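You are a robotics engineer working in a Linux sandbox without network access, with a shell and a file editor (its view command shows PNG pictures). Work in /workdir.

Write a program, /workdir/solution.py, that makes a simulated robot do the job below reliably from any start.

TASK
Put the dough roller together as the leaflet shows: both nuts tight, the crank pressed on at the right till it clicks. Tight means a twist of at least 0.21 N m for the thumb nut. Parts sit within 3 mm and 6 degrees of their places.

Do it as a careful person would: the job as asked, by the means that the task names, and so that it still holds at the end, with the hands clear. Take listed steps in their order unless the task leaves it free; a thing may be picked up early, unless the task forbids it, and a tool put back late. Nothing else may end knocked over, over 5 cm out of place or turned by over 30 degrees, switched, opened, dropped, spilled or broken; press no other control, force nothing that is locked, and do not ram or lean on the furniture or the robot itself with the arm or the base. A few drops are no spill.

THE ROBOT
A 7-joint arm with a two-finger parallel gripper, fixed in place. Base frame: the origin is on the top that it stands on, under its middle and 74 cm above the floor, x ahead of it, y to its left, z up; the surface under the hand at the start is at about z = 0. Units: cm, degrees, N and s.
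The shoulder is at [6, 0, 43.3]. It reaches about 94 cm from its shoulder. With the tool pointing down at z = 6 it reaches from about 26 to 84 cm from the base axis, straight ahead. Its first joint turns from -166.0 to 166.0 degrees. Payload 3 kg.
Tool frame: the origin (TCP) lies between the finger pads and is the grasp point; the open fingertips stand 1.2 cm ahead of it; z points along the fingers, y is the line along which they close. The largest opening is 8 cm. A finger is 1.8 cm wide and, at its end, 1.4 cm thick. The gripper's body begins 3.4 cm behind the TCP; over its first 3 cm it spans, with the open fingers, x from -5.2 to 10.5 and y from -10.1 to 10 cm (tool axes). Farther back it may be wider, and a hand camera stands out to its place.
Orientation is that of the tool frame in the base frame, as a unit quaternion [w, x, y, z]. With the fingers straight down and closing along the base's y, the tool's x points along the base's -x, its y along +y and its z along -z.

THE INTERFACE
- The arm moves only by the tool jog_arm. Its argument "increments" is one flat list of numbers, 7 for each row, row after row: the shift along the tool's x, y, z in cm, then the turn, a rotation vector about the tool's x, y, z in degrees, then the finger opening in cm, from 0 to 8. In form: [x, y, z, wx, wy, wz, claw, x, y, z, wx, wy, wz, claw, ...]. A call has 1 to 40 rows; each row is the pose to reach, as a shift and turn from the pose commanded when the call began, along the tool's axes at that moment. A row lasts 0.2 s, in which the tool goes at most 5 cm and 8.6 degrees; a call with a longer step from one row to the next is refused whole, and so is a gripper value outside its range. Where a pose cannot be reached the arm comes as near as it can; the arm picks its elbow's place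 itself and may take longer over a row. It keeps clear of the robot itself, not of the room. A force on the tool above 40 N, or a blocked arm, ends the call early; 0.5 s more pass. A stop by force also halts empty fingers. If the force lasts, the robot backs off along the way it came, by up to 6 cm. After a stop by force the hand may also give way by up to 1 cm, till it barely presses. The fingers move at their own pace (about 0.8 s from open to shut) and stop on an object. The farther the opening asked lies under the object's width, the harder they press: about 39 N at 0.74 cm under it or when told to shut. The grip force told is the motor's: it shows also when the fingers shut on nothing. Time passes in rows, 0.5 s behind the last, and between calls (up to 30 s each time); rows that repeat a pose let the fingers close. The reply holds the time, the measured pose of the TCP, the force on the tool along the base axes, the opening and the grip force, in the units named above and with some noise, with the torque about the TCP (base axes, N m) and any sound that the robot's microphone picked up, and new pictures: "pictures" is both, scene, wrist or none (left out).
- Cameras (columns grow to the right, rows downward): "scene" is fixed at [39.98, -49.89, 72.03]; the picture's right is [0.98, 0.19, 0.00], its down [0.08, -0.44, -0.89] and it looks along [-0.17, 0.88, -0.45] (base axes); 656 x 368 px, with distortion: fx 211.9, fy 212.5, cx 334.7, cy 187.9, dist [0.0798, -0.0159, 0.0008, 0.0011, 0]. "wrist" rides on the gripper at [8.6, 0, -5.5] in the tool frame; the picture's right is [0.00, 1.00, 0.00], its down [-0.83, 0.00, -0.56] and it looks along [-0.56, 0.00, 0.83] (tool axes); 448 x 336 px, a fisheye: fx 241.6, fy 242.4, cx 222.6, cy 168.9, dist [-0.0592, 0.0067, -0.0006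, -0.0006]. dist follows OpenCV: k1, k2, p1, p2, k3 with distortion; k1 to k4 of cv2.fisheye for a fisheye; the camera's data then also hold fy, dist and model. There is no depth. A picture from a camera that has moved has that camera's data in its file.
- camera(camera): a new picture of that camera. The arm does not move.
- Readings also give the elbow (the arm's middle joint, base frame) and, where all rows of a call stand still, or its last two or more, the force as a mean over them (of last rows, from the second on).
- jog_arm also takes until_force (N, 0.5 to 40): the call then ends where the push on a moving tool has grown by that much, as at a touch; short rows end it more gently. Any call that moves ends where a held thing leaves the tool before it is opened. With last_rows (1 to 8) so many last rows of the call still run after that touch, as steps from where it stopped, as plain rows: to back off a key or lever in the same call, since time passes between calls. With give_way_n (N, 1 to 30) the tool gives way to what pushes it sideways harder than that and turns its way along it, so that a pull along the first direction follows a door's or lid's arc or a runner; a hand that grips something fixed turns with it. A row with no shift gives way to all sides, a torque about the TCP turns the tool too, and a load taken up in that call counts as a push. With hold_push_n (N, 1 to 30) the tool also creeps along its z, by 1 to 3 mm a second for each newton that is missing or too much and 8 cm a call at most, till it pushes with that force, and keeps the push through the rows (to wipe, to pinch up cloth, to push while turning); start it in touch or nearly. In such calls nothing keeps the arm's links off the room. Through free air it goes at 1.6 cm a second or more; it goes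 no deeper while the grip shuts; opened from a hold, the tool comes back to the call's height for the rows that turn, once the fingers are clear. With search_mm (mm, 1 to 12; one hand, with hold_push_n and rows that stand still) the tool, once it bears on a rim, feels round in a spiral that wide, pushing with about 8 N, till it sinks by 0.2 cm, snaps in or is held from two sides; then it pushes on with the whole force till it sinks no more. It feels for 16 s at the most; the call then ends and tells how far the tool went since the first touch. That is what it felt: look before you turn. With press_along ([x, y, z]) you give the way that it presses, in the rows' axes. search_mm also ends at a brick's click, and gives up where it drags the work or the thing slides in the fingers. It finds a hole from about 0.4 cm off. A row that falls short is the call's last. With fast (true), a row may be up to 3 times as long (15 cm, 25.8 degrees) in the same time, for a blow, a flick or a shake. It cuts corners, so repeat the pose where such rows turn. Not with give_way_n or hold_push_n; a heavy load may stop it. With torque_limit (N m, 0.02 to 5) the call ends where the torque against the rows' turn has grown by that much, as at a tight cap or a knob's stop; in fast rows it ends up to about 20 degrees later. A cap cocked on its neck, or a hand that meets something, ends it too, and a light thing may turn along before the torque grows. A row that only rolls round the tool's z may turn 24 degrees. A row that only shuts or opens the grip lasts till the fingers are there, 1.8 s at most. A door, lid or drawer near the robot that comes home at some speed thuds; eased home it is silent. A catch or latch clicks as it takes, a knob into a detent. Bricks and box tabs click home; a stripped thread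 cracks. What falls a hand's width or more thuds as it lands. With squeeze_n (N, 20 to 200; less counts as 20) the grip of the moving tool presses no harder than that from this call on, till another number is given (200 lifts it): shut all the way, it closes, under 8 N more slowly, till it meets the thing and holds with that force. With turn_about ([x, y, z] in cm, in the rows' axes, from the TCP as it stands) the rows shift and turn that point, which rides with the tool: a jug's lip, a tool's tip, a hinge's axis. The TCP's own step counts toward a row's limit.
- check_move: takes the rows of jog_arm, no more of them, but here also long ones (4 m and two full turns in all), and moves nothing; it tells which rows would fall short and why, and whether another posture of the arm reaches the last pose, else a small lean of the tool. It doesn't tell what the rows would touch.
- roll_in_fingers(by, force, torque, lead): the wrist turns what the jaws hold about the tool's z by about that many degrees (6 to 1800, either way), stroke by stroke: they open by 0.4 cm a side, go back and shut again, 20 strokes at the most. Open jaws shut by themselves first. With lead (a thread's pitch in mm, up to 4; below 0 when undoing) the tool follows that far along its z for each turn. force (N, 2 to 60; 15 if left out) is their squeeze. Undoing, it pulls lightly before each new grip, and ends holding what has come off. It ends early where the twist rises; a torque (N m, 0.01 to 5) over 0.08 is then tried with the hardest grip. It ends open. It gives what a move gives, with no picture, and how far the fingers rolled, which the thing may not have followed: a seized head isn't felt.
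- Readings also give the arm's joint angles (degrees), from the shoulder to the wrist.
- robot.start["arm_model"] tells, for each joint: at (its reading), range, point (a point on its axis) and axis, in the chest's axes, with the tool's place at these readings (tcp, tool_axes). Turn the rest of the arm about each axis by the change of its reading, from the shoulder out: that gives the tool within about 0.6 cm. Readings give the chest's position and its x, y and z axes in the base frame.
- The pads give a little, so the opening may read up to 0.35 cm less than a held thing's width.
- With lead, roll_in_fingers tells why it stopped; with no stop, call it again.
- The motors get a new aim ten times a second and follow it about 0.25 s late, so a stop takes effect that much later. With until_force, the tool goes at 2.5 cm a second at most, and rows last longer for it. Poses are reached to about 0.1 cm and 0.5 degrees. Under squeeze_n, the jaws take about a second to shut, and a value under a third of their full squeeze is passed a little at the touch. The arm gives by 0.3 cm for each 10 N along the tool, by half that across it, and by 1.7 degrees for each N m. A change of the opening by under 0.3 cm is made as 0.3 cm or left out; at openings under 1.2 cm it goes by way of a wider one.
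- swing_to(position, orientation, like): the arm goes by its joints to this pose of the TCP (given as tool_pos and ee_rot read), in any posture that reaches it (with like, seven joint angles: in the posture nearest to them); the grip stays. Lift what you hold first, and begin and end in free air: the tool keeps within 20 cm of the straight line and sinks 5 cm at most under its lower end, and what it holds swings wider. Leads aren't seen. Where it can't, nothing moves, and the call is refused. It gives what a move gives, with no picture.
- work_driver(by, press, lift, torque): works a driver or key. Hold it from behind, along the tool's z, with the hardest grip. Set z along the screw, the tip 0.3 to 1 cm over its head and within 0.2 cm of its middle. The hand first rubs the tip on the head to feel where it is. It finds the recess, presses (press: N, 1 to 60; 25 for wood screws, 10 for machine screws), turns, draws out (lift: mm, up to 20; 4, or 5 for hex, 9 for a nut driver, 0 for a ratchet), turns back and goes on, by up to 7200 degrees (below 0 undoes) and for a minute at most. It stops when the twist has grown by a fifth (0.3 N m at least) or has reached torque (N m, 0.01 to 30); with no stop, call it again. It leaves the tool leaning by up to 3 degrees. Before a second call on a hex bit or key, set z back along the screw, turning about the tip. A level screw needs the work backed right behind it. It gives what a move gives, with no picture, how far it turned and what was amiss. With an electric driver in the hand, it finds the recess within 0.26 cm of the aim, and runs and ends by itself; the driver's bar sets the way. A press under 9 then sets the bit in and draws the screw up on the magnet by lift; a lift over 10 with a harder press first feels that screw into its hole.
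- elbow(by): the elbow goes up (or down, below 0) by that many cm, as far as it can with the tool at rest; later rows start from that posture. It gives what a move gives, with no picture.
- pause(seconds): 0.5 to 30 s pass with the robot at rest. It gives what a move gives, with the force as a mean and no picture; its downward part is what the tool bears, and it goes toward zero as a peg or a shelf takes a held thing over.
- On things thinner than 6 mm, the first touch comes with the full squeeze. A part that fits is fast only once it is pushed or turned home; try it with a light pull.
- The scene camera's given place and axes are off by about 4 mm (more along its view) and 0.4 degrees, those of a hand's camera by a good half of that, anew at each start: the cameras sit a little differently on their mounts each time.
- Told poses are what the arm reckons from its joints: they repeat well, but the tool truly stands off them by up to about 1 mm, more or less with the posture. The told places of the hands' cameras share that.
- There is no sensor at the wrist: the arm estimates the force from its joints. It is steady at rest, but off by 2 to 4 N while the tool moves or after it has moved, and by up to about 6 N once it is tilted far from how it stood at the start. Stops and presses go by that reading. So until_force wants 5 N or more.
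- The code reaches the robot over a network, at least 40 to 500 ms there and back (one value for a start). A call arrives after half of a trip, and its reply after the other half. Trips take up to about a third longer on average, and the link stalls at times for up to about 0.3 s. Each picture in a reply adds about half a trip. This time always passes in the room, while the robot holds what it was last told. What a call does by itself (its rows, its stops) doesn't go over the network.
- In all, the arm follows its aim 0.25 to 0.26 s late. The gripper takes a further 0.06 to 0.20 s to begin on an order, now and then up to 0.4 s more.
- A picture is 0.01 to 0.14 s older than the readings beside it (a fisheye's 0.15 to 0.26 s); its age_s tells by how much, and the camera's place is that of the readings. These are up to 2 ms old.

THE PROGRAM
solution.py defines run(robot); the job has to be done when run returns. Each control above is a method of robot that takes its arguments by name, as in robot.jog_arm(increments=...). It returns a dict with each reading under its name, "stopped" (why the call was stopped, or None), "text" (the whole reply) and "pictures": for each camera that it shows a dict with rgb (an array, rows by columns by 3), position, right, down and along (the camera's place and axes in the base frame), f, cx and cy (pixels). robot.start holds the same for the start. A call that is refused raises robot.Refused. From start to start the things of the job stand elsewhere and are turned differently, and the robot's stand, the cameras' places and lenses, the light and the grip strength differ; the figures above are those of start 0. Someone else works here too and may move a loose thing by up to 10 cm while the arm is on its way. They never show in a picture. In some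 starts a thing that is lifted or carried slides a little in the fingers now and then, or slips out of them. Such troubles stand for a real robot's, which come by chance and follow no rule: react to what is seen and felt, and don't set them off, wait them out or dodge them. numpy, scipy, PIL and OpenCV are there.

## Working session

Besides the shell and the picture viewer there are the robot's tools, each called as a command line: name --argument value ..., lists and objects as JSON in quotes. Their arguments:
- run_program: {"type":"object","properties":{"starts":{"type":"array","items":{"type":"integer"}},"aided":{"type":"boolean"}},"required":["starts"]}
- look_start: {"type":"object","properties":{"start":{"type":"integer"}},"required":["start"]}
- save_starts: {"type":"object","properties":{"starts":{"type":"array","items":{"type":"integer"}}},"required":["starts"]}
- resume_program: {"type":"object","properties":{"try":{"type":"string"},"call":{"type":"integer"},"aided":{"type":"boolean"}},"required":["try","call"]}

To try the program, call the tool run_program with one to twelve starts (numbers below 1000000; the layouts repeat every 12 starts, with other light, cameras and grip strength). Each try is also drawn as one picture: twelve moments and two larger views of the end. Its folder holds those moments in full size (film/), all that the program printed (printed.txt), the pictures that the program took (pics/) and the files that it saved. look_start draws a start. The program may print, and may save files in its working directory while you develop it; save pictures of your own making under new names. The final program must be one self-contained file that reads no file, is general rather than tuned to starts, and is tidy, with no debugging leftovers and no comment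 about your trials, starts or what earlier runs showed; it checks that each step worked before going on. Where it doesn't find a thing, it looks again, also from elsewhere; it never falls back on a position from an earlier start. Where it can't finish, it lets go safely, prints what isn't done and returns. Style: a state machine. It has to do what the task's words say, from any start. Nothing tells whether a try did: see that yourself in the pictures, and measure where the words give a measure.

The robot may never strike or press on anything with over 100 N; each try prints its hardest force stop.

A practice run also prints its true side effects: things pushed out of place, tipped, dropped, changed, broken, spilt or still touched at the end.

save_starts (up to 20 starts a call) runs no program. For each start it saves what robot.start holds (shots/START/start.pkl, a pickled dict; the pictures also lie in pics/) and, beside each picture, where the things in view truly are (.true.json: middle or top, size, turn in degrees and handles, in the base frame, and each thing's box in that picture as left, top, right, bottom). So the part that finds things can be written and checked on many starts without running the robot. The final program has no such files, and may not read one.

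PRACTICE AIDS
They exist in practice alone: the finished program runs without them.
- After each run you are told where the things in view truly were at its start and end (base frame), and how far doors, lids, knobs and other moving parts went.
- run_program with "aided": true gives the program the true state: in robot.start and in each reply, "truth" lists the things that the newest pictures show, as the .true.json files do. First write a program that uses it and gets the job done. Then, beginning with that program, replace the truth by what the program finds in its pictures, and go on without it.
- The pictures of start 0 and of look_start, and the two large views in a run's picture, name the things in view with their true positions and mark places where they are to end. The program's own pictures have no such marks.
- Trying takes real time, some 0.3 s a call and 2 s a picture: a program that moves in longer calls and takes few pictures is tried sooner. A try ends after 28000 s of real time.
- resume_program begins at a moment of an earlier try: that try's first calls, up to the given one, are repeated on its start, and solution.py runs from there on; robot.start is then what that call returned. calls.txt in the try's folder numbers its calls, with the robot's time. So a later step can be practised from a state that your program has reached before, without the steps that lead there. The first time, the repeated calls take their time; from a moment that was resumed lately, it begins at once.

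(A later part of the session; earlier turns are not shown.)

```bash
cd /workdir && cat src/30_fit.py src/35_find.py
```

```text
# ---------------------------------------------------------------- fitting shapes to pictures

EDGE_TRUST = 0.3  # the points along one edge share most of their error


def ramp(values, zero, one):
    return np.clip((values - zero) / (one - zero), 0, 1)


def sample(image, pixels):
    """Bilinear samples of an image at an array of pixel places."""
    flat = np.clip(pixels.reshape(-1, 2), -1e4, 1e4).astype(np.float32)
    padded = np.zeros((-(-max(len(flat), 1) // 512) * 512, 2), np.float32)
    padded[:len(flat)] = flat
    values = cv2.remap(image, padded.reshape(-1, 512, 2), None, cv2.INTER_LINEAR,
                       borderMode=cv2.BORDER_REPLICATE)
    return values.reshape(len(padded), -1)[:len(flat)].reshape(pixels.shape[:-1] + image.shape[2:])


class View:
    """One picture of the wrist camera, with the hand that is in it."""

    def __init__(self, picture, opening, mount):
        self.rgb = np.ascontiguousarray(picture["rgb"])
        self.smooth = cv2.GaussianBlur(self.rgb.astype(np.float32), (0, 0), 0.6)
        self.focus, self.axis = np.array([picture["f"], picture["fy"]]), np.array([picture["cx"], picture["cy"]])
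        self.distortion = np.r_[1, picture["dist"]]
        self.told = frame(picture["right"], picture["down"], picture["along"], picture["position"])
        self.tool = self.told @ inverse(CAMERA)
        self.hand = [(hand_shape(opening), self.tool)]
        self.remount(mount)

    def remount(self, mount):
        """Corrects the told place of the camera by the error of its mount."""
        self.pose = self.told @ mount
        self.eye = self.pose[:3, 3]

    def bent(self, angle):
        return angle * np.polyval(self.distortion[::-1], angle * angle)

    def project(self, points):
        local = (points - self.eye) @ self.pose[:3, :3]
        aside = np.hypot(local[..., :1], local[..., 1:2]) + 1e-9
        angle = np.minimum(np.arctan2(aside, local[..., 2:]), 1.5)
        return self.axis + self.focus * local[..., :2] * self.bent(angle) / aside

    def rays(self, pixels):
        aside, angles = (pixels - self.axis) / self.focus, steps(0, 1.5, 0.01)
        angle = np.interp(np.linalg.norm(aside, axis=1), self.bent(angles), angles)[:, None]
        return np.c_[unit(aside) * np.sin(angle), np.cos(angle)] @ self.pose[:3, :3].T

    def shows(self, pixels, border=3):
        height, width = self.rgb.shape[:2]
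        u, v = pixels[..., 0], pixels[..., 1]
        return ((u > border) & (u < width - 1 - border) & (v > border) & (v < height - 1 - border)
                & (np.hypot(u - self.axis[0], v - self.axis[1]) < 0.9 * self.focus[0]))

    def sees(self, points, bodies=()):
        """Which points lie in the picture, hidden neither by the hand nor by the bodies."""
        seen = self.shows(self.project(points))
        index = np.flatnonzero(seen)
        rays = points[index] - self.eye
        depth, rays = np.linalg.norm(rays, axis=1), unit(rays)
        first = np.minimum(cast(bodies, self.eye, rays, -0.02)[0], cast(self.hand, self.eye, rays, 0.25)[0])
        seen[index] = first > depth - 0.05
        return seen


class Edges:
    """The edges of a posed shape that a view shows, and the contrast found across each.

    Offsets across an edge are in pixels, but close to the lens in units of FINEST cm."""

    PITCH, FINEST = 0.5, 0.04

    def __init__(self, view, shape, T, others, reach):
        bodies = [(shape, T)] + list(others)
        points, tangents = shape.outline(apply(inverse(T), view.eye))
        points, tangents = apply(T, points), tangents @ T[:3, :3].T
        slant = np.linalg.norm(np.cross(tangents, unit(points - view.eye)), axis=1)
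        keep = view.sees(points, bodies) & (slant > 0.25)
        self.view, self.points, tangents = view, points[keep], tangents[keep]
        self.pixels = view.project(self.points)
        slopes = np.stack([view.project(self.points + 0.01 * a) - self.pixels for a in (X, Y, Z)], -1) / 0.01
        along = np.einsum("nij,nj->ni", slopes, tangents)
        self.length = np.minimum(np.linalg.norm(along, axis=1) * shape.pitch / 3, 1.5)
        along = unit(along)
        scale = np.maximum(self.FINEST * view.focus[0] / np.linalg.norm(self.points - view.eye, axis=1), 1)
        self.normals = np.stack([-along[:, 1], along[:, 0]], 1) * scale[:, None]
        self.slopes = np.einsum("ni,nij->nj", self.normals, slopes) / scale[:, None] ** 2
        aside = self.slopes / (self.slopes ** 2).sum(1, keepdims=True)
        before, after = (cast(bodies, view.eye, unit(self.points + s * aside - view.eye))[1] for s in (-1, 1))
        self.before, self.after, self.contrast = before, after, before != after
        self.weight = self.length * np.where(self.contrast, 1.0, 0.4)
        self.offsets = np.arange(-reach, reach + 1e-6, self.PITCH)
        self.strength = self._profiles(along, before, after)
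        behind, ahead = (sample(view.smooth, self.pixels + s * self.normals).sum(1) for s in (-1.5, 1.5))
        self.bloom = 0.45 * (behind - ahead) / (behind + ahead + 1) / scale  # light bleeds into the darker side

    def _profiles(self, along, before, after):
        across = np.r_[self.offsets[0] - self.PITCH, self.offsets, self.offsets[-1] + self.PITCH]
        places = self.pixels[:, None] + across[:, None] * self.normals[:, None]
        colours = sum(sample(self.view.smooth, places + s * along[:, None]) for s in (-1.3, 0, 1.3)) / 3
        level = colours.mean(1, keepdims=True) + 30
        change = ((colours[:, 2:] - colours[:, :-2]) / level) @ OPPONENT.T
        expected = TONE[after] - TONE[before]
        expected[SHINY[before] | SHINY[after], 0] *= 0.0
        expected[(before == DARK) != (after == DARK), 0] = np.where(after == DARK, -1, 1)[
            (before == DARK) != (after == DARK)]
        sure = np.linalg.norm(expected, axis=1, keepdims=True) > 0.15
        agreement = np.einsum("nmc,nc->nm", unit(change), unit(expected))
        gate = np.where(sure, np.clip(0.6 + 1.5 * agreement, 0.1, 1.0), 1.0)
        return np.linalg.norm(change, axis=2) * gate * self.view.shows(places[:, 1:-1], 1)

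    def peaks(self, count=3):
        """Offsets in pixels and firmness (0 to 1) of the strongest edges across each point."""
        a, b, c = self.strength[:, :-2], self.strength[:, 1:-1], self.strength[:, 2:]
        height = np.where((b > a) & (b >= c), b, 0)
        offset = self.offsets[1:-1] + self.PITCH * np.clip(0.5 * (a - c) / (a - 2 * b + c - 1e-9), -1, 1)
        best = np.argsort(-height, 1)[:, :count]
        height = np.take_along_axis(height, best, 1)
        return np.take_along_axis(offset, best, 1) - self.bloom[:, None], firmness(height)

    def motion(self, T):
        """Pixels that each point moves across its edge for a small step of the frame T."""
        slopes = self.slopes @ T[:3, :3]
        return np.c_[slopes, np.radians(np.cross(apply(inverse(T), self.points), slopes))]


def firmness(strength):
    return strength ** 2 / (strength ** 2 + 0.06 ** 2)


def pull(offsets, firm, moved, width):
    """For each edge point: the offset that its nearby peaks agree on, and their weight."""
    share = firm * np.exp(-0.5 * ((offsets - moved[:, None]) / width) ** 2)
    total = share.sum(1) + 1e-9
    return (share * offsets).sum(1) / total, total / (total + 0.3) * firm.max(1, initial=0)


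def edges_of(group, views, others, move, reach):
    """The edges of a group of (shape, pose) bodies, moved together, in each view."""
    group = [(shape, move @ T) for shape, T in group]
    return [Edges(view, shape, T, group[:i] + group[i + 1:] + others, reach)
            for view in views for i, (shape, T) in enumerate(group)]


def search(group, views, others, pivot, spans):
    """The best move of a group on a grid of steps in the frame pivot. spans: step's index -> (range, pitch)."""
    index = list(spans)
    trials = grid(*[steps(-span, span, pitch) for span, pitch in spans.values()])
    score = np.zeros(len(trials))
    radius = max(shape.radius for shape, _ in group)
    travel = np.linalg.norm([s if i < 3 else np.radians(s) * radius for i, (s, _) in spans.items()])
    for view in views:
        reach = min(np.ceil(travel * view.focus[0] / np.linalg.norm(pivot[:3, 3] - view.eye)) + 3, 45)
        for edges in edges_of(group, [view], others, np.eye(4), reach):
            if len(edges.points):
                firm = cv2.GaussianBlur(np.sqrt(edges.strength * firmness(edges.strength)), (9, 1), 1.6)
                firm = np.minimum(firm, 0.5) * edges.weight[:, None]
                moved = edges.motion(pivot)[:, index] @ trials.T
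                column = np.clip(np.rint((moved + reach) / Edges.PITCH), 0, firm.shape[1] - 1)
                score += np.take_along_axis(firm, column.astype(int), 1).sum(0)
    step = np.zeros(6)
    step[index] = trials[score.argmax()]
    return step


class Fit:
    """A group's step in the frame of its pivot and the same as a move in the room.

    seen is how much of its outline the views should show, and support the share of that which they do.
    merit is that share with the faint creases counted in; it is less where little is seen."""

    def __init__(self, step, pivot, found, outline, weight):
        self.step, self.seen = step, outline.sum()
        self.support, self.merit = outline @ found / (self.seen + 1e-6), weight @ found / (weight.sum() + 5)
        self.move = pivot @ from_step(step) @ inverse(pivot)


def refine(group, views, others, pivot, freedom, first=np.zeros(6), widths=(2.0, 1.2, 0.8)):
    """Draws a group onto the edges in the views, from a first step on; freedom is the steps' prior spread."""
    stiffness = np.diag(1 / np.maximum(freedom, 1e-4) ** 2)
    total = np.array(first, float)
    for width in widths:
        here = pivot @ from_step(total)
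        edges = edges_of(group, views, others, here @ inverse(pivot), 2 * width + 2)
        motion = np.vstack([e.motion(here) for e in edges])
        weight = np.concatenate([e.weight for e in edges])
        offsets, firm = (np.vstack(a) for a in zip(*[e.peaks() for e in edges]))
        step = np.zeros(6)
        for _ in range(8):
            target, trust = pull(offsets, firm, motion @ step, width)
            weighted = motion.T * (weight * trust * EDGE_TRUST)
            step = np.linalg.solve(weighted @ motion + stiffness, weighted @ target - stiffness @ (total - first))
        total += step
    found = (firm * (np.abs(offsets - (motion @ step)[:, None]) < 1.0)).max(1, initial=0)
    return Fit(total, pivot, found, np.concatenate([e.length * e.contrast for e in edges]), weight)


def settle(group, views, others, pivot, freedom, spans):
    """Fits a group from where it is thought to be, unless a search finds a place that fits clearly better."""
    near = refine(group, views, others, pivot, freedom)
    first = search(group, views, others, pivot, spans)
    if all(abs(first[i] - near.step[i]) < pitch for i, (_, pitch) in spans.items()):
        return near
    far = refine(group, views, others, pivot, freedom, first)
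    return far if far.support - near.support > 0.06 + 2 / (min(near.seen, far.seen) + 1) else near


def in_fingers(shape, pose, view, others):
    """The fit and pose of a pinched part. It mostly sits as it did, may slide down, and seldom swivels."""
    def best_of(guesses, play):
        fits = [(refine([(shape, T)], [view], others, view.tool, [play, 0.1, play, 0.6, 0.7, 0.5]), T, doubt)
                for T, doubt in guesses]
        fit, T, doubt = max(fits, key=lambda entry: entry[0].merit - entry[2])
        return fit.merit - doubt, fit, fit.move @ T

    level = np.cross(view.tool[:3, 1], Z)
    slides = [(0, down) for down in (-0.6, *steps(0.4, 2.4, 0.4))] + list(grid((-0.5, 0.5), (0.6, 1.2)))
    best = max(best_of([(pose, 0.0)], 0.1),
               best_of([(shift(*(aside * level - down * Z)) @ pose, 0.08 + 0.1 * (aside != 0 or down < 0))
                        for aside, down in slides], 0.25), key=lambda entry: entry[0])
    if best[0] < 0.4:
        swivelled = best_of([(view.tool @ turn(Y, angle) @ inverse(view.tool) @ pose, abs(angle) / 300)
                             for angle in steps(-45, 45, np.degrees(0.5 / shape.radius))], 0.25)
        if swivelled[0] > max(0.55, best[0] + 0.25):
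            best = swivelled
    return best[1:]


def calibrate(views, bodies, mount):
    """Finds the error of the wrist camera's mount from views of resting bodies.

    Returns it with the bodies' poses. The arm's own error is allowed for in each view."""
    spreads = [[0.25] * 3 + [0.3] * 3] + [[1, 1, 0.005, 0.01, 0.01, 3]] * len(bodies)
    spreads += [[0.035] * 3 + [0.03] * 3] * len(views)
    stiffness = np.diag(1 / np.concatenate(spreads) ** 2)
    total = np.zeros((len(spreads), 6))
    total[0] = as_step(mount)
    for width in (3.0, 2.0, 1.2, 0.8, 0.8):
        posed = [(shape, T @ from_step(step)) for (shape, T), step in zip(bodies, total[1:])]
        rows = []
        for k, view in enumerate(views, 1 + len(bodies)):
            view.remount(from_step(total[0] + total[k]))
            for i, (shape, T) in enumerate(posed):
                edges = Edges(view, shape, T, posed[:i] + posed[i + 1:], 2 * width + 2)
                motion = np.zeros((len(edges.points),) + total.shape)
                motion[:, 0] = motion[:, k] = -edges.motion(view.pose)
                motion[:, 1 + i] = edges.motion(T)
                rows.append((motion.reshape(len(motion), total.size), edges.weight * EDGE_TRUST, *edges.peaks()))
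        motion, weight, offsets, firm = (np.concatenate(a) for a in zip(*rows))
        step = np.zeros(total.size)
        for _ in range(8):
            target, trust = pull(offsets, firm, motion @ step, width)
            weighted = motion.T * (weight * trust)
            step = np.linalg.solve(weighted @ motion + stiffness, weighted @ target - stiffness @ total.ravel())
        total += step.reshape(total.shape)
    mount = from_step(total[0])
    for view in views:
        view.remount(mount)
    return mount, [T @ from_step(step) for (_, T), step in zip(bodies, total[1:])]


# ---------------------------------------------------------------- finding things by their colours

ALIKE = np.eye(len(PALETTE), dtype=bool) | (SHINY[:, None] & SHINY)


def tones(view):
    """Lightness, blueness and redness of each pixel."""
    return np.log(view.smooth + 12) @ OPPONENT.T


def table_hue(views):
    """Blueness and redness of the table, which is the large yellow part of these views."""
    hues = np.vstack([tones(view)[40:-80:3, 60:-60:3, 1:].reshape(-1, 2) for view in views])
    hue = np.percentile(hues[:, 0], 15), 0
    for _ in range(4):
        hue = np.median(hues[np.abs(hues[:, 0] - hue[0]) < 0.1], 0)
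    return hue


def tint(view, hue):
    """Gives a view its tints: how well each pixel fits each colour of the palette, from 0 to 1."""
    light, blue, red = np.moveaxis(tones(view) - np.float32([0, *hue]), -1, 0)
    wood = ramp(blue, 0.25, 0.12) * ramp(red, 0.2, 0.08) + 1e-3
    light = light - cv2.GaussianBlur(light * wood, (0, 0), 16) / cv2.GaussianBlur(wood, (0, 0), 16)
    is_blue, is_red = ramp(blue, 0.48, 0.66), ramp(red, 0.35, 0.55)
    dark = ramp(light, -0.4, -0.75) * ramp(red, 0.15, 0.05) * (1 - is_blue)
    grey = ramp(blue, 0.1, 0.26) * (1 - is_blue)
    view.tints = np.float32(np.dstack([wood * (1 - dark), is_blue, is_red, dark, grey * ramp(light, -0.55, -0.05),
                                       grey * (1 - 0.6 * dark), ramp(red, 0.04, 0.18) * (1 - is_red)]))
    return view


class Chart:
    """What some views show of a square of the table, level by level, besides the known bodies."""

    def __init__(self, views, known, centre, radius, pitch):
        self.pitch, self.views, self.levels = pitch, views, {}
        marks = np.arange(-radius, radius, pitch)
        self.cells = (grid(marks, marks) + centre[:2]).reshape(len(marks), len(marks), 2)
        self.behind = []
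        for view in views:
            height, width = view.rgb.shape[:2]
            rays = view.rays(grid(np.arange(1, height, 3), np.arange(1, width, 3))[:, ::-1])
            depth, colour = cast(known, view.eye, rays, 0.15)
            depth[np.isfinite(cast(view.hand, view.eye, rays, 0.25)[0])] = 0
            self.behind.append([a.reshape(-1, len(range(1, width, 3))) for a in (depth, colour)])

    def level(self, z, colour):
        """The share of the views that show this colour at each cell, this high over the table."""
        if (z, colour) not in self.levels:
            points = np.dstack([self.cells, np.full(self.cells.shape[:2], z)])
            total, count = 0.03, 0.1
            for view, (depth, known) in zip(self.views, self.behind):
                pixels = view.project(points)
                at = tuple(np.clip(pixels[..., 1 - i] // 3, 0, depth.shape[i] - 1).astype(int) for i in (0, 1))
                seen = view.shows(pixels) & (np.linalg.norm(points - view.eye, axis=-1) < depth[at] + 0.3)
                seen &= ~(ALIKE[colour, known[at]] & np.isfinite(depth[at]))
                total, count = total + seen * sample(view.tints[..., colour].copy(), pixels), count + seen
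            self.levels[z, colour] = np.float32(total / count)
        return self.levels[z, colour]

    def stencils(self, shape, rest):
        """For each level and colour: weights over the top of a resting shape, and negative ones round it."""
        size = int((np.linalg.norm(apply(rest, shape.centre)[:2]) + shape.radius) / self.pitch) + 5
        marks = np.arange(-size, size + 1) * self.pitch
        rays = unit(np.c_[grid(marks, marks), np.full(len(marks) ** 2, -1000.0)])
        depth, colour = (a.reshape(len(marks), -1) for a in cast([(shape, rest)], 1000 * Z, rays))
        top = 1000 + depth * rays[:, 2].reshape(depth.shape)
        away, nearest = ndimage.distance_transform_edt(np.isinf(depth), return_indices=True)
        inside, ring = away == 0, (away > 1.5) & (away < 3.5)
        weight = inside / inside.sum() - ring / ring.sum()
        top, colour = np.rint(top[tuple(nearest)] / (2 * self.pitch)) * 2 * self.pitch, colour[tuple(nearest)]
        for z, c in set(zip(top.ravel(), colour.ravel())):
            stencil = np.float32(weight * (top == z) * (colour == c))
            if np.abs(stencil).sum() > 0.03:
                yield self.level(z, c), stencil

    def candidates(self, shape, rest, count):
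        """The scores and poses at which a resting shape fits the colours best."""
        stencils = list(self.stencils(shape, rest))
        size = len(stencils[0][1])
        best, yaws = np.full(self.cells.shape[:2], -np.inf), np.zeros(self.cells.shape[:2])
        for yaw in steps(0, 360, np.degrees(1.6 * self.pitch / shape.radius))[:-1]:
            turned = cv2.getRotationMatrix2D((size // 2, size // 2), yaw, 1.0)
            score = sum(cv2.filter2D(level, -1, cv2.warpAffine(stencil, turned, (size, size)),
                                     borderType=cv2.BORDER_REPLICATE) for level, stencil in stencils)
            yaws[score > best] = yaw
            best = np.maximum(best, score)
        for _ in range(count):
            at = np.unravel_index(best.argmax(), best.shape)
            yield best[at], shift(*self.cells[at]) @ turn(Z, yaws[at]) @ rest
            best[np.linalg.norm(self.cells - self.cells[at], axis=-1) < max(2.0, shape.radius / 3)] = -np.inf


def outline_match(shape, T, views, others):
    """How well the colours on both sides of a posed shape's outline are those that it should part (0 to 1)."""
    matches = []
    for edges in edges_of([(shape, T)], views, others, np.eye(4), 1):
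        before, after = (sample(edges.view.tints, edges.pixels + side * edges.normals) for side in (-2, 2))
        rows = np.flatnonzero(~ALIKE[edges.before, edges.after])
        matches.append(((after - before)[rows, edges.after[rows]] + (before - after)[rows, edges.before[rows]]) / 2)
    matches = np.concatenate(matches)
    return matches.sum() / (len(matches) + 10)


def right_way_round(kind, T, views, others):
    """Of a pose and its half turn, the one at which the views show what tells the kind's ends apart."""
    poses = [T, T @ HALF_TURN]
    support = [refine([(kind.telltale, P)], views, others + [(kind.shape, P)], P, [0.05] * 6).support for P in poses]
    note("telltale", kind.name, np.array(support))
    return poses[int(np.argmax(support))]


def find(kind, rests, count, views, known, centre, radius):
    """Up to count things of a kind that lie round a centre, besides the known things. The surest comes first."""
    shape, bodies = kind.shape, [t.body for t in known]
    pitch = 0.4 if shape.radius < 12 else 0.055 * shape.radius
    angle = np.degrees(1.6 * pitch / shape.radius)
    chart, ranked = Chart(views, bodies, centre, radius, pitch), []
    for score, T in (c for rest in rests for c in chart.candidates(shape, rest, count + 2) if c[0] > kind.doubt):
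        scene = [(shape, T)], views, bodies, shift(*apply(T, shape.centre))
        first = search(*scene, {0: (1.5 * pitch, pitch / 4), 1: (1.5 * pitch, pitch / 4), 5: (angle, angle / 4)})
        fit = refine(*scene, [pitch, pitch, 0, 0, 0, angle / 2], first)
        match = outline_match(shape, fit.move @ T, views, bodies)
        rank = score + match + fit.support
        if match > 0.2 and (rank > 1.3 or not kind.pinches):
            ranked.append((rank, fit.move @ T))
    found = []
    for rank, T in sorted(ranked, key=lambda entry: -entry[0]):
        if len(found) < count and Room([t for t in known + found if t.kind is not LEAFLET]).gap(shape, [T], 0.1) > -0.3:
            found.append(Thing(kind, right_way_round(kind, T, views, bodies) if kind.telltale else T))
            note("found", kind.name, "%.2f" % rank, found[-1].middle, "yaw %.0f" % heading(T[:, 0]), T[2, :3])
    return found
```

```bash
cd /workdir && cat src/40_arm.py && sed -n 1,200p src/50_plan.py
```

```text
# ---------------------------------------------------------------- the arm

def tool_pose(reading):
    w, x, y, z = reading["ee_rot"]
    T = shift(*reading["tool_pos"])
    T[:3, :3] = Rotation.from_quat([x, y, z, w]).as_matrix()
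    return T


class Kinematics:
    """The arm's joints as robot.start tells them, kept to postures with the elbow up."""

    MARGIN = 1.5

    def __init__(self, start):
        model = start["arm_model"]
        chest = frame(*start["chest axes"], start["chest position"])
        self.zero = np.array(model["at"])
        self.points, self.axes = apply(chest, model["point"]), unit(model["axis"]) @ chest[:3, :3].T
        self.tool = chest @ frame(*model["tool_axes"], model["tcp"])
        self.low, self.high = np.array(model["range"]).T + [[self.MARGIN], [-self.MARGIN]]
        self.skew = np.cross(np.eye(3), self.axes[:, None])
        self.shoulder = self.points[1]

    def forward(self, joints):
        """The tool's pose, and a point and the axis of each joint."""
        angle = np.radians(joints - self.zero)[:, None, None]
        turns = np.eye(3) + np.sin(angle) * self.skew + (1 - np.cos(angle)) * (self.skew @ self.skew)
        R, t = np.eye(3), np.zeros(3)
        points, axes = np.empty((7, 3)), np.empty((7, 3))
        for i in range(7):
            points[i], axes[i] = R @ self.points[i] + t, R @ self.axes[i]
            R = R @ turns[i]
            t = points[i] - R @ self.points[i]
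        T = shift(*t)
        T[:3, :3] = R
        return T @ self.tool, points, axes

    def track(self, goal, joints, settle=0.0, rounds=40):
        """The joints near these that reach the goal, or None. settle draws the elbow upright."""
        joints = np.array(joints, float)
        for count in range(rounds):
            T, points, axes = self.forward(joints)
            spin = Rotation.from_matrix(goal[:3, :3] @ T[:3, :3].T).as_rotvec()
            error = np.r_[goal[:3, 3] - T[:3, 3], 30 * spin]
            size = np.linalg.norm(error)
            if size < 0.05 and (count > 8 or not settle):
                return joints
            J = np.vstack([np.cross(axes, T[:3, 3] - points).T, 30 * axes.T])
            solve = J.T @ np.linalg.inv(J @ J.T + (0.05 + 0.3 * min(size, 10)) * np.eye(6))
            drift = -settle * np.radians(joints) * [0, 0, 1, 0, 0.15, 0, 0] * (count < 9)
            change = solve @ error * min(1, 15 / (size + 1e-9)) + drift - solve @ (J @ drift)
            joints = np.clip(joints + np.degrees(change), self.low, self.high)
        return None

    def solve(self, goal):
        """All upright postures for the goal: they differ by a whole turn of the last joint, at most."""
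        to_goal = goal[:3, 3] - 10 * goal[:3, 2] - self.shoulder
        far = np.clip((np.hypot(*to_goal[:2]) - 25) / 55, 0, 1)
        seed = np.array([heading(to_goal), 10 + 55 * far, 0, 150 - 95 * far, 0, 30 + 30 * far, 0])
        home = self.forward(seed)[0]
        roll = heading(home[:3, :2].T @ goal[:3, 0])
        for last in sorted((roll, roll - 360), key=lambda a: abs(a + 45)):
            if self.low[6] - 30 < last < self.high[6] + 30:
                joints = self.track(goal, np.clip(seed + last * np.eye(7)[6], self.low, self.high), 0.7)
                if joints is not None and abs(joints[2]) < 50 and abs(joints[4]) < 100:
                    return joints
        return None


class Trouble(Exception):
    """Something that the running state cannot mend by itself."""


class Arm:
    """Moves the tool along poses in the base frame and keeps the newest reading."""

    def __init__(self, robot):
        self.robot, self.reading = robot, robot.start
        self.kinematics = Kinematics(robot.start)
        self.mount, self.sounds, self.offsets = np.eye(4), [], []
        self.agree()
        self.aim, self.claw = self.pose, OPEN

    def agree(self):
        """The told places of the tool and of its camera disagree by a steady shift; poses follow the camera's."""
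        self.offsets.append(self.reading["pictures"]["wrist"]["position"] - (tool_pose(self.reading) @ CAMERA)[:3, 3])
        self.offset = np.mean(self.offsets, 0)

    @property
    def pose(self):
        return shift(*self.offset) @ tool_pose(self.reading)

    @property
    def joints(self):
        return np.array(self.reading["joint angles"], float)

    @property
    def width(self):
        return self.reading["grip_width"]

    @property
    def force(self):
        return np.array(self.reading["force"], float)

    def call(self, control, aim=None, **arguments):
        """Runs a control; aim is the pose that it commands, where that is known. Returns why it stopped."""
        try:
            self.reading = getattr(self.robot, control)(**arguments)
        except self.robot.Refused as refusal:
            raise Trouble(f"{control} was refused: {refusal}")
        if self.reading.get("heard"):
            self.sounds.append(str(self.reading["heard"]))
            note("heard", self.sounds[-1])
        astray = aim is None or self.reading["stopped"] or np.any(np.greater(apart(aim, self.pose), (0.7, 3.0)))
        self.aim = self.pose if astray else aim
        return self.reading["stopped"]

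    def follow(self, poses, claw=None, **options):
        """Runs one row for each pose."""
        self.claw = self.claw if claw is None else float(np.clip(claw, 0, OPEN))
        for first in range(0, len(poses), 40):
            part = poses[first:first + 40]
            rows = np.round([np.r_[as_step(inverse(self.aim) @ T), self.claw] for T in part], 4)
            if self.call("jog_arm", part[-1], increments=rows.ravel().tolist(), **options):
                break
        return self.reading["stopped"]

    def go(self, goal, claw=None, pace=2.0, **options):
        """A straight move at no more than pace cm a row."""
        return self.follow(line(self.aim, goal, pace), claw, **options)

    def through(self, corners, claw=None, pace=2.0, **options):
        """Straight moves from one pose to the next."""
        legs = [(a, b) for a, b in zip([self.aim] + corners, corners) if max(apart(a, b)) > 0.02]
        poses = [T for a, b in legs for T in line(a, b, pace)]
        return self.follow(poses, claw, **options) if poses else None

    def swing(self, joints, splits=2):
        """Goes by the joints to a posture, in halves where the whole way is refused."""
        goal = self.kinematics.forward(joints)[0]
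        x, y, z, w = Rotation.from_matrix(goal[:3, :3]).as_quat()
        try:
            return self.call("swing_to", goal, position=(goal[:3, 3] - self.offset).tolist(),
                             orientation=[w, x, y, z], like=joints.tolist())
        except Trouble:
            if not splits:
                raise
            note("split swing", self.joints, joints)
            return self.swing((self.joints + joints) / 2, splits - 1) or self.swing(joints, splits - 1)

    def feel(self, way, push, width):
        """Pushes along a way, feels round for the hole where it meets a rim, and goes on till it sinks no more."""
        return self.call("jog_arm", increments=([0.0] * 6 + [self.claw]) * 10, hold_push_n=push, search_mm=width,
                         press_along=(way @ self.aim[:3, :3]).tolist())

    def wiggle(self, push):
        """Pushes down while it circles and swivels a little, to free what has caught on a ledge."""
        about = shift(*self.aim[:3, 3])
        poses = [about @ shift(0.18 * np.sin(3 * a), 0.18 * np.sin(4 * a)) @ turn(Z, np.sin(2 * a)) @ inverse(about)
                 @ self.aim for a in np.linspace(0, 2 * np.pi, 33)]
        return self.bear(poses, push)

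    def bear(self, poses, push):
        """Runs one row for each pose while it keeps pushing down."""
        stopped = self.follow(poses, hold_push_n=push, press_along=(-Z @ self.aim[:3, :3]).tolist())
        self.aim = self.pose
        return stopped

    def grip(self, claw):
        self.follow([self.aim] * 2, claw)

    def roll(self, degrees, torque):
        """Screws what is between the fingers on or off. They end open, unless it has come off."""
        stopped = self.call("roll_in_fingers", by=degrees, lead=np.sign(degrees) * THREAD_PITCH_MM, torque=torque)
        self.claw = self.width
        return stopped

    def twist(self, degrees):
        """Turns the tool about its z and tells the torque against that turn."""
        self.go(self.aim @ turn(Z, degrees))
        return -np.sign(degrees) * np.dot(self.reading["torque"], self.aim[:3, 2])

    def look(self):
        self.follow([self.aim], pictures="wrist")
        self.agree()
        return View(self.reading["pictures"]["wrist"], self.width, self.mount)


def line(start, goal, pace):
    step = as_step(inverse(start) @ goal)
    count = int(max(np.linalg.norm(step[:3]) / pace, np.linalg.norm(step[3:]) / min(7.0, 6 * pace))) + 1
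    return [start @ from_step(step * k / count) for k in range(1, count + 1)]


# ---------------------------------------------------------------- planning grips and ways

HOVER = 7.0
TILTS = (0, -12, 12, -22, 22, -32, 32, -43, 43)
YAWS = (0, 180, 90, 270, 45, 135, 225, 315)
PAD_CORNERS = grid((-PAD_HALF, PAD_HALF), (0,), (-0.8, PAD_TIP))


def raised(T, height, way=Z):
    return shift(*(height * way)) @ T


def lean(tool):
    """Degrees between the fingers and straight down."""
    return angle_between(tool[:3, 2], -Z)


class Room:
    """The things as a cloud of points, to measure how close the hand and its load come to them."""

    def __init__(self, things):
        self.cloud = np.hstack([apply(t.pose, t.kind.skin).T for t in things]).astype(np.float32, order="C")

    def gaps(self, shape, poses, enough):
        """The distance of a shape from the things at each of these poses, up to enough."""
        poses = np.asarray(poses)
        R, t = poses[:, :3, :3], poses[:, :3, 3:]
        centres = R @ np.transpose([s.centre for s in shape.solids]) + t
        halves = np.abs(R) @ np.transpose([s.half for s in shape.solids]) + enough
        lows, highs = np.float32((centres - halves).min(0).T), np.float32((centres + halves).max(0).T)
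        cloud, gaps = within(self.cloud, lows.min(0), highs.max(0)), np.full(len(poses), float(enough))
        for solid, low, high in zip(shape.solids, lows, highs):
            near = within(cloud, low, high)
            if near.size:
                local = R.transpose(0, 2, 1) @ (near - t)
                index, column = np.nonzero(
                    (np.abs(local - solid.centre[:, None]) < solid.half[:, None] + enough).all(1))
                np.minimum.at(gaps, index, solid.distance(local[index, :, column]))
        return gaps

    def gap(self, shape, poses, enough):
        return self.gaps(shape, poses, enough).min()

    def arm_gap(self, kinematics, joints):
        """The same for the wrist and the forearm, taken as a row of balls."""
        tool, points, axes = kinematics.forward(joints)
        balls = [apply(tool, (0, 0, -20))] + [points[5] + along * axes[4] + aside * axes[5]
                                              for along in (0, -8, -16, -24) for aside in (0, 8)]
        balls = np.float32(balls)
        near = within(self.cloud, balls.min(0) - 8, balls.max(0) + 8)
        return min(np.linalg.norm(near - balls[..., None], axis=1).min(initial=8), balls[:, 2].min()) - 6.2


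def within(cloud, low, high):
    return cloud[:, ((cloud > low[:, None]) & (cloud < high[:, None])).all(0)]


def height_of(shape, T):
    """The height of a posed shape's lowest corner over the table."""
    return min(apply(T, s.centre)[2] - np.abs(T[2, :3]) @ s.half for s in shape.solids)


class Grip:
    """The tool's pose in the frame of a part, and the part's width there."""

    def __init__(self, pose, width, cost):
        self.pose, self.width, self.cost = pose, width, cost


def grips_for(kind, *poses):
    """The grips from above, deep and shallow, that keep the pads off the table with the part in each of these poses."""
    for point, axis, width, cost in kind.pinches:
        first = unit(np.cross(axis, X if abs(axis[2]) > 0.5 else Z))
        for sign, quarter, tilt in itertools.product((-1, 1), range(4), TILTS):
            along = apply(turn(axis, 90 * quarter + tilt), first)
            pose = frame(np.cross(sign * axis, along), sign * axis, along, point)
            tools = [T @ pose for T in poses]
            if max(map(lean, tools)) > 50 or max(abs(T[2, 1]) for T in tools) > 0.3:
                continue
            for T in poses:
                pose = raised(pose, max(0.25 - apply(T @ pose, PAD_CORNERS)[:, 2].min(), 0), T[2, :3])
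            off = apply(inverse(pose), point)
            if abs(off[0]) < PAD_HALF and off[2] < PAD_TIP - 0.05:
                crowding = max(5.0 - kind.shape.distance(apply(pose, CAMERA[:3, 3])), 0)
                total = cost + 0.5 * np.linalg.norm(off) + lean(tools[0]) / 60 + crowding
                yield Grip(pose, width, total)
                if off[2] < 0.6:
                    yield Grip(pose @ shift(z=off[2] - 0.85), width, total + 1.0)


def tippings(kind, posture, start):
    """A posture, and the same on its edge, part of the way back to the start pose, so that it falls into it."""
    yield 0, posture
    back = unit((posture[:3, :3] @ start[2, :3]) * (1, 1, 0))
    skin = apply(posture, kind.skin)
    for tip in (10, 20, 30) if angle_between(posture[2, :3], start[2, :3]) > 45 else ():
        T = turn(np.cross(back, Z), tip)
        edge = skin[apply(T, skin)[:, 2].argmin()]
        T = shift(*edge * (1, 1, 0) - apply(T, edge)) @ T @ posture
        if (apply(T, kind.balance) - edge) @ back > 0.2:
            yield tip, T


class Stop:
    """A checked way of the hand to a part's pose.

    The hand waits at the shift out from it, in the posture joints. claw is the opening to come or go with,
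    and short is how far before the pose the hand has to let go."""

    def __init__(self, pose, out, joints, claw, cost, short=0.0):
        self.pose, self.out, self.joints, self.claw, self.cost, self.short = pose, out, joints, claw, cost, short


class Plan:
    """How to take a thing and where to leave it. Without a stop to leave it at, it is dragged.

    lands is the pose in which it comes to lie on the table, unless it goes to its place."""

    def __init__(self, thing, grip, take, leave, lands=None):
        self.thing, self.grip, self.take, self.leave, self.lands = thing, grip, take, leave, lands
        self.cost = grip.cost + take.cost + (leave.cost if leave else 0)


class Planner:
    """Chooses how to bring one thing to the place of a step, on the base at this pose."""

    def __init__(self, kinematics, things, thing, step, base):
        self.kinematics, self.thing, self.kind, self.step, self.base = kinematics, thing, thing.kind, step, base
        self.room = Room([t for t in things if t is not thing])
        self.known = {}

    def once(self, method, *arguments):
        """The result of a method for some poses and a grip, worked out only the first time."""
        *poses, grip = arguments
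        key = method.__name__, tuple(np.round([*poses, grip.pose], 2).ravel())
            self.known[key] = method(*arguments)

    def grips(self, *poses):
        """The grips for these poses of the part, the best first. One like a grip that has failed counts less."""
        grips = list(grips_for(self.kind, *poses))
        for grip, failed in itertools.product(grips, self.thing.failed_grips):
            grip.cost += 0.8 * np.all(np.less(apart(grip.pose, failed), (1.0, 15)))
        return sorted(grips, key=lambda g: g.cost)

    def reach(self, low, high):
        """The joints at the high pose and a cost, if the arm gets from there straight to the low one."""
        joints = self.kinematics.solve(high)
        lower = None if joints is None else self.kinematics.track(low, joints)
        if lower is None or min(self.room.arm_gap(self.kinematics, q) for q in (joints, lower)) < 0.5:
            return None, np.inf
        both = np.array([joints, lower])
        slack = np.minimum(both - self.kinematics.low, self.kinematics.high - both).min(0)
        return joints, np.maximum(1 - slack / (10, 10, 10, 12, 10, 8, 25), 0).sum() * 2

    def on_table(self, pose, grip):
        """The stop for taking or leaving the part where it rests at this pose."""
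        itself, tool = Room([Thing(self.kind, pose)]), pose @ grip.pose
        shut = hand_shape(grip.width + 0.3, True)
        if height_of(shut, tool) < 0.1 or itself.gap(shut, [tool], 0.1) < 0.1:
            return None
        for extra, penalty in ((min(1.8, OPEN - grip.width), 0.0), (1.0, 0.5)):
            hand = hand_shape(grip.width + extra, True)
            if self.room.gap(hand, [tool], 0.35) < 0.35:
                continue
            if self.kinematics.solve(tool) is None:
                return None
            back, slant = -tool[:3, 2], np.cross(tool[:3, 1], Z)
            for out, height in ((Z, HOVER), (back, HOVER), (back, HOVER / 2),
                                (unit(Z + slant), HOVER), (unit(Z - slant), HOVER)):
                heights = steps(0, height, 1.2)
                way = [raised(tool, h, out) for h in heights]
                gap = min(self.room.gap(hand, way, 1.2), itself.gap(hand, way, 0.4) * 3)
                if gap >= 0.35 and self.clears(pose, heights[:, None] * out) > 0.35:
                    joints, cost = self.reach(tool, way[-1])
                    if joints is not None:
                        cost += penalty + 1.2 - gap + (HOVER - height) / 7 + 1 - out[2]
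                        return Stop(pose, out * height, joints, grip.width + extra, cost)
        return None

    def clears(self, pose, shifts, enough=0.7):
        """The part's gap at the end of these shifts, or 0 if it comes close to anything anew."""
        gaps = self.room.gaps(self.kind.shape, [shift(*s) @ pose for s in shifts], enough)
        near = np.minimum(gaps, 0.7)
        return gaps[-1] * np.all(near > np.maximum.accumulate(near) - 0.15)

    def lift(self, grip, out, inward):
        """The corners of the way up with the part. Where there is room, it also goes by the shift inward."""
        tool = self.thing.pose @ grip.pose
        shifts = np.linspace(0.15 * out, out + inward, 8)
        way = [shift(*s) @ tool for s in shifts]
        if (self.clears(self.thing.pose, shifts) > 0.6 and self.reach(way[0], way[-1])[0] is not None
                and self.room.gap(hand_shape(grip.width, True), way, 0.6) >= 0.6):
            return [way[0], way[-1]]
        return [shift(*out) @ tool]

    def in_place(self, grip):
```

```bash
cd /workdir && sed -n 200,400p src/50_plan.py
```

```text
    def in_place(self, grip):
        """The best stop for putting the part in its place with this grip."""
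        poses = [self.base @ self.step.place @ twin for twin in self.kind.twins]
        stops = [self.into(pose, grip) for pose in poses if lean(pose @ grip.pose) < 50]
        return min(filter(None, stops), key=lambda s: s.cost, default=None)

    def into(self, pose, grip):
        """The stop for putting the part in its place at this very pose."""
        tool, way, claw = pose @ grip.pose, self.base[:3, :3] @ self.step.way, np.clip(grip.width + 0.6, 1.3, OPEN)
        hand = hand_shape(claw, True)
        heights = np.r_[0, 0.3, 0.6, 0.75, steps(1.2, self.step.guided + 1.0, 0.8)]
        gaps = np.minimum.accumulate(self.room.gaps(hand, [raised(tool, h, way) for h in heights], 1.0)[::-1])[::-1]
        costs = np.interp(gaps, (0.08, 0.3, 1.0), (3.0, 0.5, 0.0)) + np.interp(heights, (0, 1, 6), (0, 1.2, 4))
        costs[(gaps < 0.08) | (heights > self.step.falls)] = np.inf
        short = heights[costs.argmin()]
        if np.isinf(costs.min()) or height_of(hand, tool) < 0.3:
            return None
        joints, cost = self.reach(raised(tool, short, way), raised(tool, heights[-1], way))
        cost += costs.min() + abs(tool[2, 1])
        return None if joints is None else Stop(pose, heights[-1] * way, joints, claw, cost, short)

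    def direct(self, start, bound=np.inf):
        """The best plan that brings the part from the start pose to its place in one grip."""
        best = None
        for grip in self.grips(start):
            if grip.cost >= bound:
                break
            leave = self.once(self.in_place, grip)
            take = leave and grip.cost + leave.cost < bound and self.once(self.on_table, start, grip)
            if take and grip.cost + leave.cost + take.cost < bound:
                best = Plan(self.thing, grip, take, leave)
                bound = best.cost
        return best

    def layings(self, posture, spot):
        """The moves that bring a posture to a spot of the table with room round it."""
        moves = [shift(*spot) @ turn(Z, heading(spot) + yaw) for yaw in YAWS]
        return [T for T in moves if self.room.gap(self.kind.shape, [T @ posture], 1.5) >= 1.5]

    def transfers(self, start, posture, spot):
        """Plans that lay the part from the start pose down in a posture at a spot, the best for each way round."""
        options = []
        for tip, tipped in tippings(self.kind, posture, start):
            grips = (g for g in self.grips(start, tipped) if self.once(self.on_table, start, g))
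            options += [(grip, tipped, tip / 25) for grip in itertools.islice(grips, 6)]
        options.sort(key=lambda option: option[0].cost + option[2])
        for move in self.layings(posture, spot) if options else ():
            for grip, tipped, penalty in options:
                leave = self.on_table(move @ tipped, grip)
                if leave:
                    leave.cost += penalty
                    yield Plan(self.thing, grip, self.once(self.on_table, start, grip), leave, move @ posture)
                    break

    def by_way_of(self, start, postures, spots, onward):
        """The best transfer to the first of the spots from which onward finds a plan."""
        for spot in spots:
            plans = sorted((p for T in postures for p in self.transfers(start, T, spot)), key=lambda p: p.cost)
            pairs = ((plan, onward(plan.lands, spot)) for plan in plans)
            pairs = list(itertools.islice((pair for pair in pairs if pair[1]), 3))
            if pairs:
                plan, then = min(pairs, key=lambda pair: pair[0].cost + pair[1].cost)
                plan.cost += then.cost
                return plan
        return None

    def onward(self, start, spot):
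        """A plan that goes on with the part from a spot: to its place, or nearer to upright."""
        return self.direct(start) or self.righted(start, [spot])

    def righted(self, start, spots):
        """A plan that lays the part down a quarter turn nearer to upright."""
        askew = self.kind.askew
        postures = [T for T in self.kind.postures
                    if askew(T) < askew(start) - 45 and angle_between(T[2, :3], start[2, :3]) < 110]
        return self.by_way_of(start, postures, spots, self.onward)

    def staged(self, spots):
        """A plan that lays the part down nearer to upright, or else as it lies but handier."""
        start = self.thing.pose
        same = max(self.kind.postures, key=lambda T: T[2, :3] @ start[2, :3])
        return self.righted(start, spots) or self.by_way_of(start, [same], spots, self.onward)

    def anywhere(self, grip, spots):
        """A stop for laying the part down as it is held."""
        postures = sorted((T for T in self.kind.postures if lean(T @ grip.pose) < 60), key=self.kind.askew)
        for drop, posture, spot in itertools.product((0, 0.8), postures, spots):
            stops = [self.on_table(raised(move @ posture, drop), grip) for move in self.layings(posture, spot)]
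            if any(stops):
                return min(filter(None, stops), key=lambda s: s.cost)
        return None

    def dragged(self, table):
        """A plan that draws the part into the open under the shut fingertips."""
        start, hand = self.thing.pose, hand_shape(0.0, True)
        skin, middle = apply(start, self.kind.skin), apply(start, self.kind.balance)
        top = np.r_[middle[:2], skin[np.linalg.norm((skin - middle)[:, :2], axis=1) < 1.2, 2].max()]
        strokes = []
        for yaw, length in itertools.product(range(0, 360, 30), (3, 6, 9)):
            shifts = steps(0, length, 0.75)[:, None] * turn(Z, yaw)[:3, 0]
            gap, end = self.clears(start, shifts, 7.0), top + shifts[-1]
            if gap > 0.7 and table.depth(end) > 4:
                strokes.append((abs(np.hypot(*end[:2]) - 58) / 10 + length / 10 - gap, shifts))
        strokes.sort(key=lambda stroke: stroke[0])
        for (_, shifts), tilt, yaw in itertools.product(strokes[:8], (0, 15, -15, 28), YAWS):
            tool = turn(Z, heading(top)) @ turn(Y, -tilt) @ turn(Z, yaw) @ DOWN
            tool = shift(*top - apply(tool, (0, 0, PAD_TIP))) @ tool
            end = shift(*shifts[-1]) @ tool
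            way = [shift(*s) @ tool for s in shifts] + [raised(T, h) for T in (tool, end) for h in (2, 4, HOVER)]
            if self.room.gap(hand, way, 0.4) >= 0.4 and self.reach(end, raised(tool, HOVER))[0] is not None:
                joints, cost = self.reach(tool, raised(tool, HOVER))
                if joints is not None:
                    return Plan(self.thing, Grip(inverse(start) @ tool, 0.0, 0.0),
                                Stop(start, HOVER * Z, joints, 0.0, cost), None, shift(*shifts[-1]) @ start)
        return None


class Table:
    """The part of the table's top that the views show."""

    def __init__(self, views, things, centre):
        chart = Chart(views, [t.body for t in things], centre, 50, 1.0)
        patches, _ = ndimage.label(ndimage.binary_opening(chart.level(0, WOOD) > 0.6, np.ones((3, 3))))
        parts = np.float32([t.middle[:2] for t in things if t.kind not in (STAND, LEAFLET)])
        wood = chart.cells[patches == np.bincount(patches[patches > 0], minlength=2)[1:].argmax() + 1]
        self.outline, self.used = cv2.convexHull(np.float32(np.vstack([wood, parts]))), cv2.convexHull(parts)

    def depth(self, point):
        """How far a point lies inside the edge, and inside the surroundings of the parts: walls may stand beyond."""
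        edge, used = (cv2.pointPolygonTest(hull, tuple(map(float, point[:2])), True)
                      for hull in (self.outline, self.used))
        return min(edge, used + 18)

    def spots(self, things, count=10):
        """Free spots between the things, the handiest first."""
        cloud, spots = Room(things).cloud[:2, ::3].T, []
        cells = [(p, np.linalg.norm(cloud - p, axis=1).min()) for p in grid(*[steps(-90, 90, 3)] * 2)
                 if self.depth(p) > 7]
        for p, room in sorted(cells, key=lambda cell: abs(np.linalg.norm(cell[0]) - 56) / 5 - min(cell[1], 11)):
            if room > 3 and all(np.linalg.norm(p - spot[:2]) > 5 for spot in spots):
                spots.append(np.r_[p, 0])
        return spots[:count]


def route(kinematics, room, start, goal, hand, load, lowest):
    """A way between two postures: straight legs up, a swing, and straight legs down. None if there is none.

    load is the shape in the hand with its pose in the tool frame, and lowest the least height of the swing."""
    def bodies(tools):
        return [(hand, tools)] + ([(load[0], [T @ load[1] for T in tools])] if load else [])

    def free(tools, margin, floor):
        return all(room.gap(shape, poses, 0.1 + max(margin, 0)) >= margin
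                   and min(height_of(shape, T) for T in poses) > floor for shape, poses in bodies(tools))

    def climb(joints, level, margin):
        low = kinematics.forward(joints)[0]
        rise = max(level - low[2, 3], 0)
        inward = unit(low[:3, 3] * (1, 1, 0)) * np.sign(55 - np.hypot(*low[:2, 3]))
        for aside, early in ((0, 0), (4, 0), (8, 0), (3, 1), (14, 0), (6, 1)):
            legs = [raised(low, aside, inward)] * early + [raised(raised(low, aside, inward), rise)]
            high = kinematics.track(legs[-1], joints)
            tools = [T for a, b in zip([low] + legs, legs) for T in line(a, b, 1.0)]
            if high is not None and free(tools, margin, -1.0) and free(tools[-1:], 1.5, 1.5):
                return legs, high
        return None

    tight = min(room.gap(shape, poses, 0.3) for shape, poses in bodies([kinematics.forward(start)[0]])) - 0.18
    for level in lowest + np.array([0, 4, 9, 15, 22]):
        up, down = climb(start, level, tight), climb(goal, level, 0.12)
        if up and down:
            ends = [kinematics.forward(q)[0] for q in (up[1], down[1])]
            count = int(max(apart(*ends)[0] / 2, np.abs(down[1] - up[1]).max() / 6)) + 2
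            postures = np.linspace(up[1], down[1], count)
            if (all(room.arm_gap(kinematics, q) > 0.5 for q in postures[::2])
                    and all(free([kinematics.forward(q)[0] for q in postures[k:k + 4]], 1.5, 1.5)
                            for k in range(0, count, 4))):
                return up[0], down[1], down[0][-2::-1] + [kinematics.forward(goal)[0]]
    return None
```

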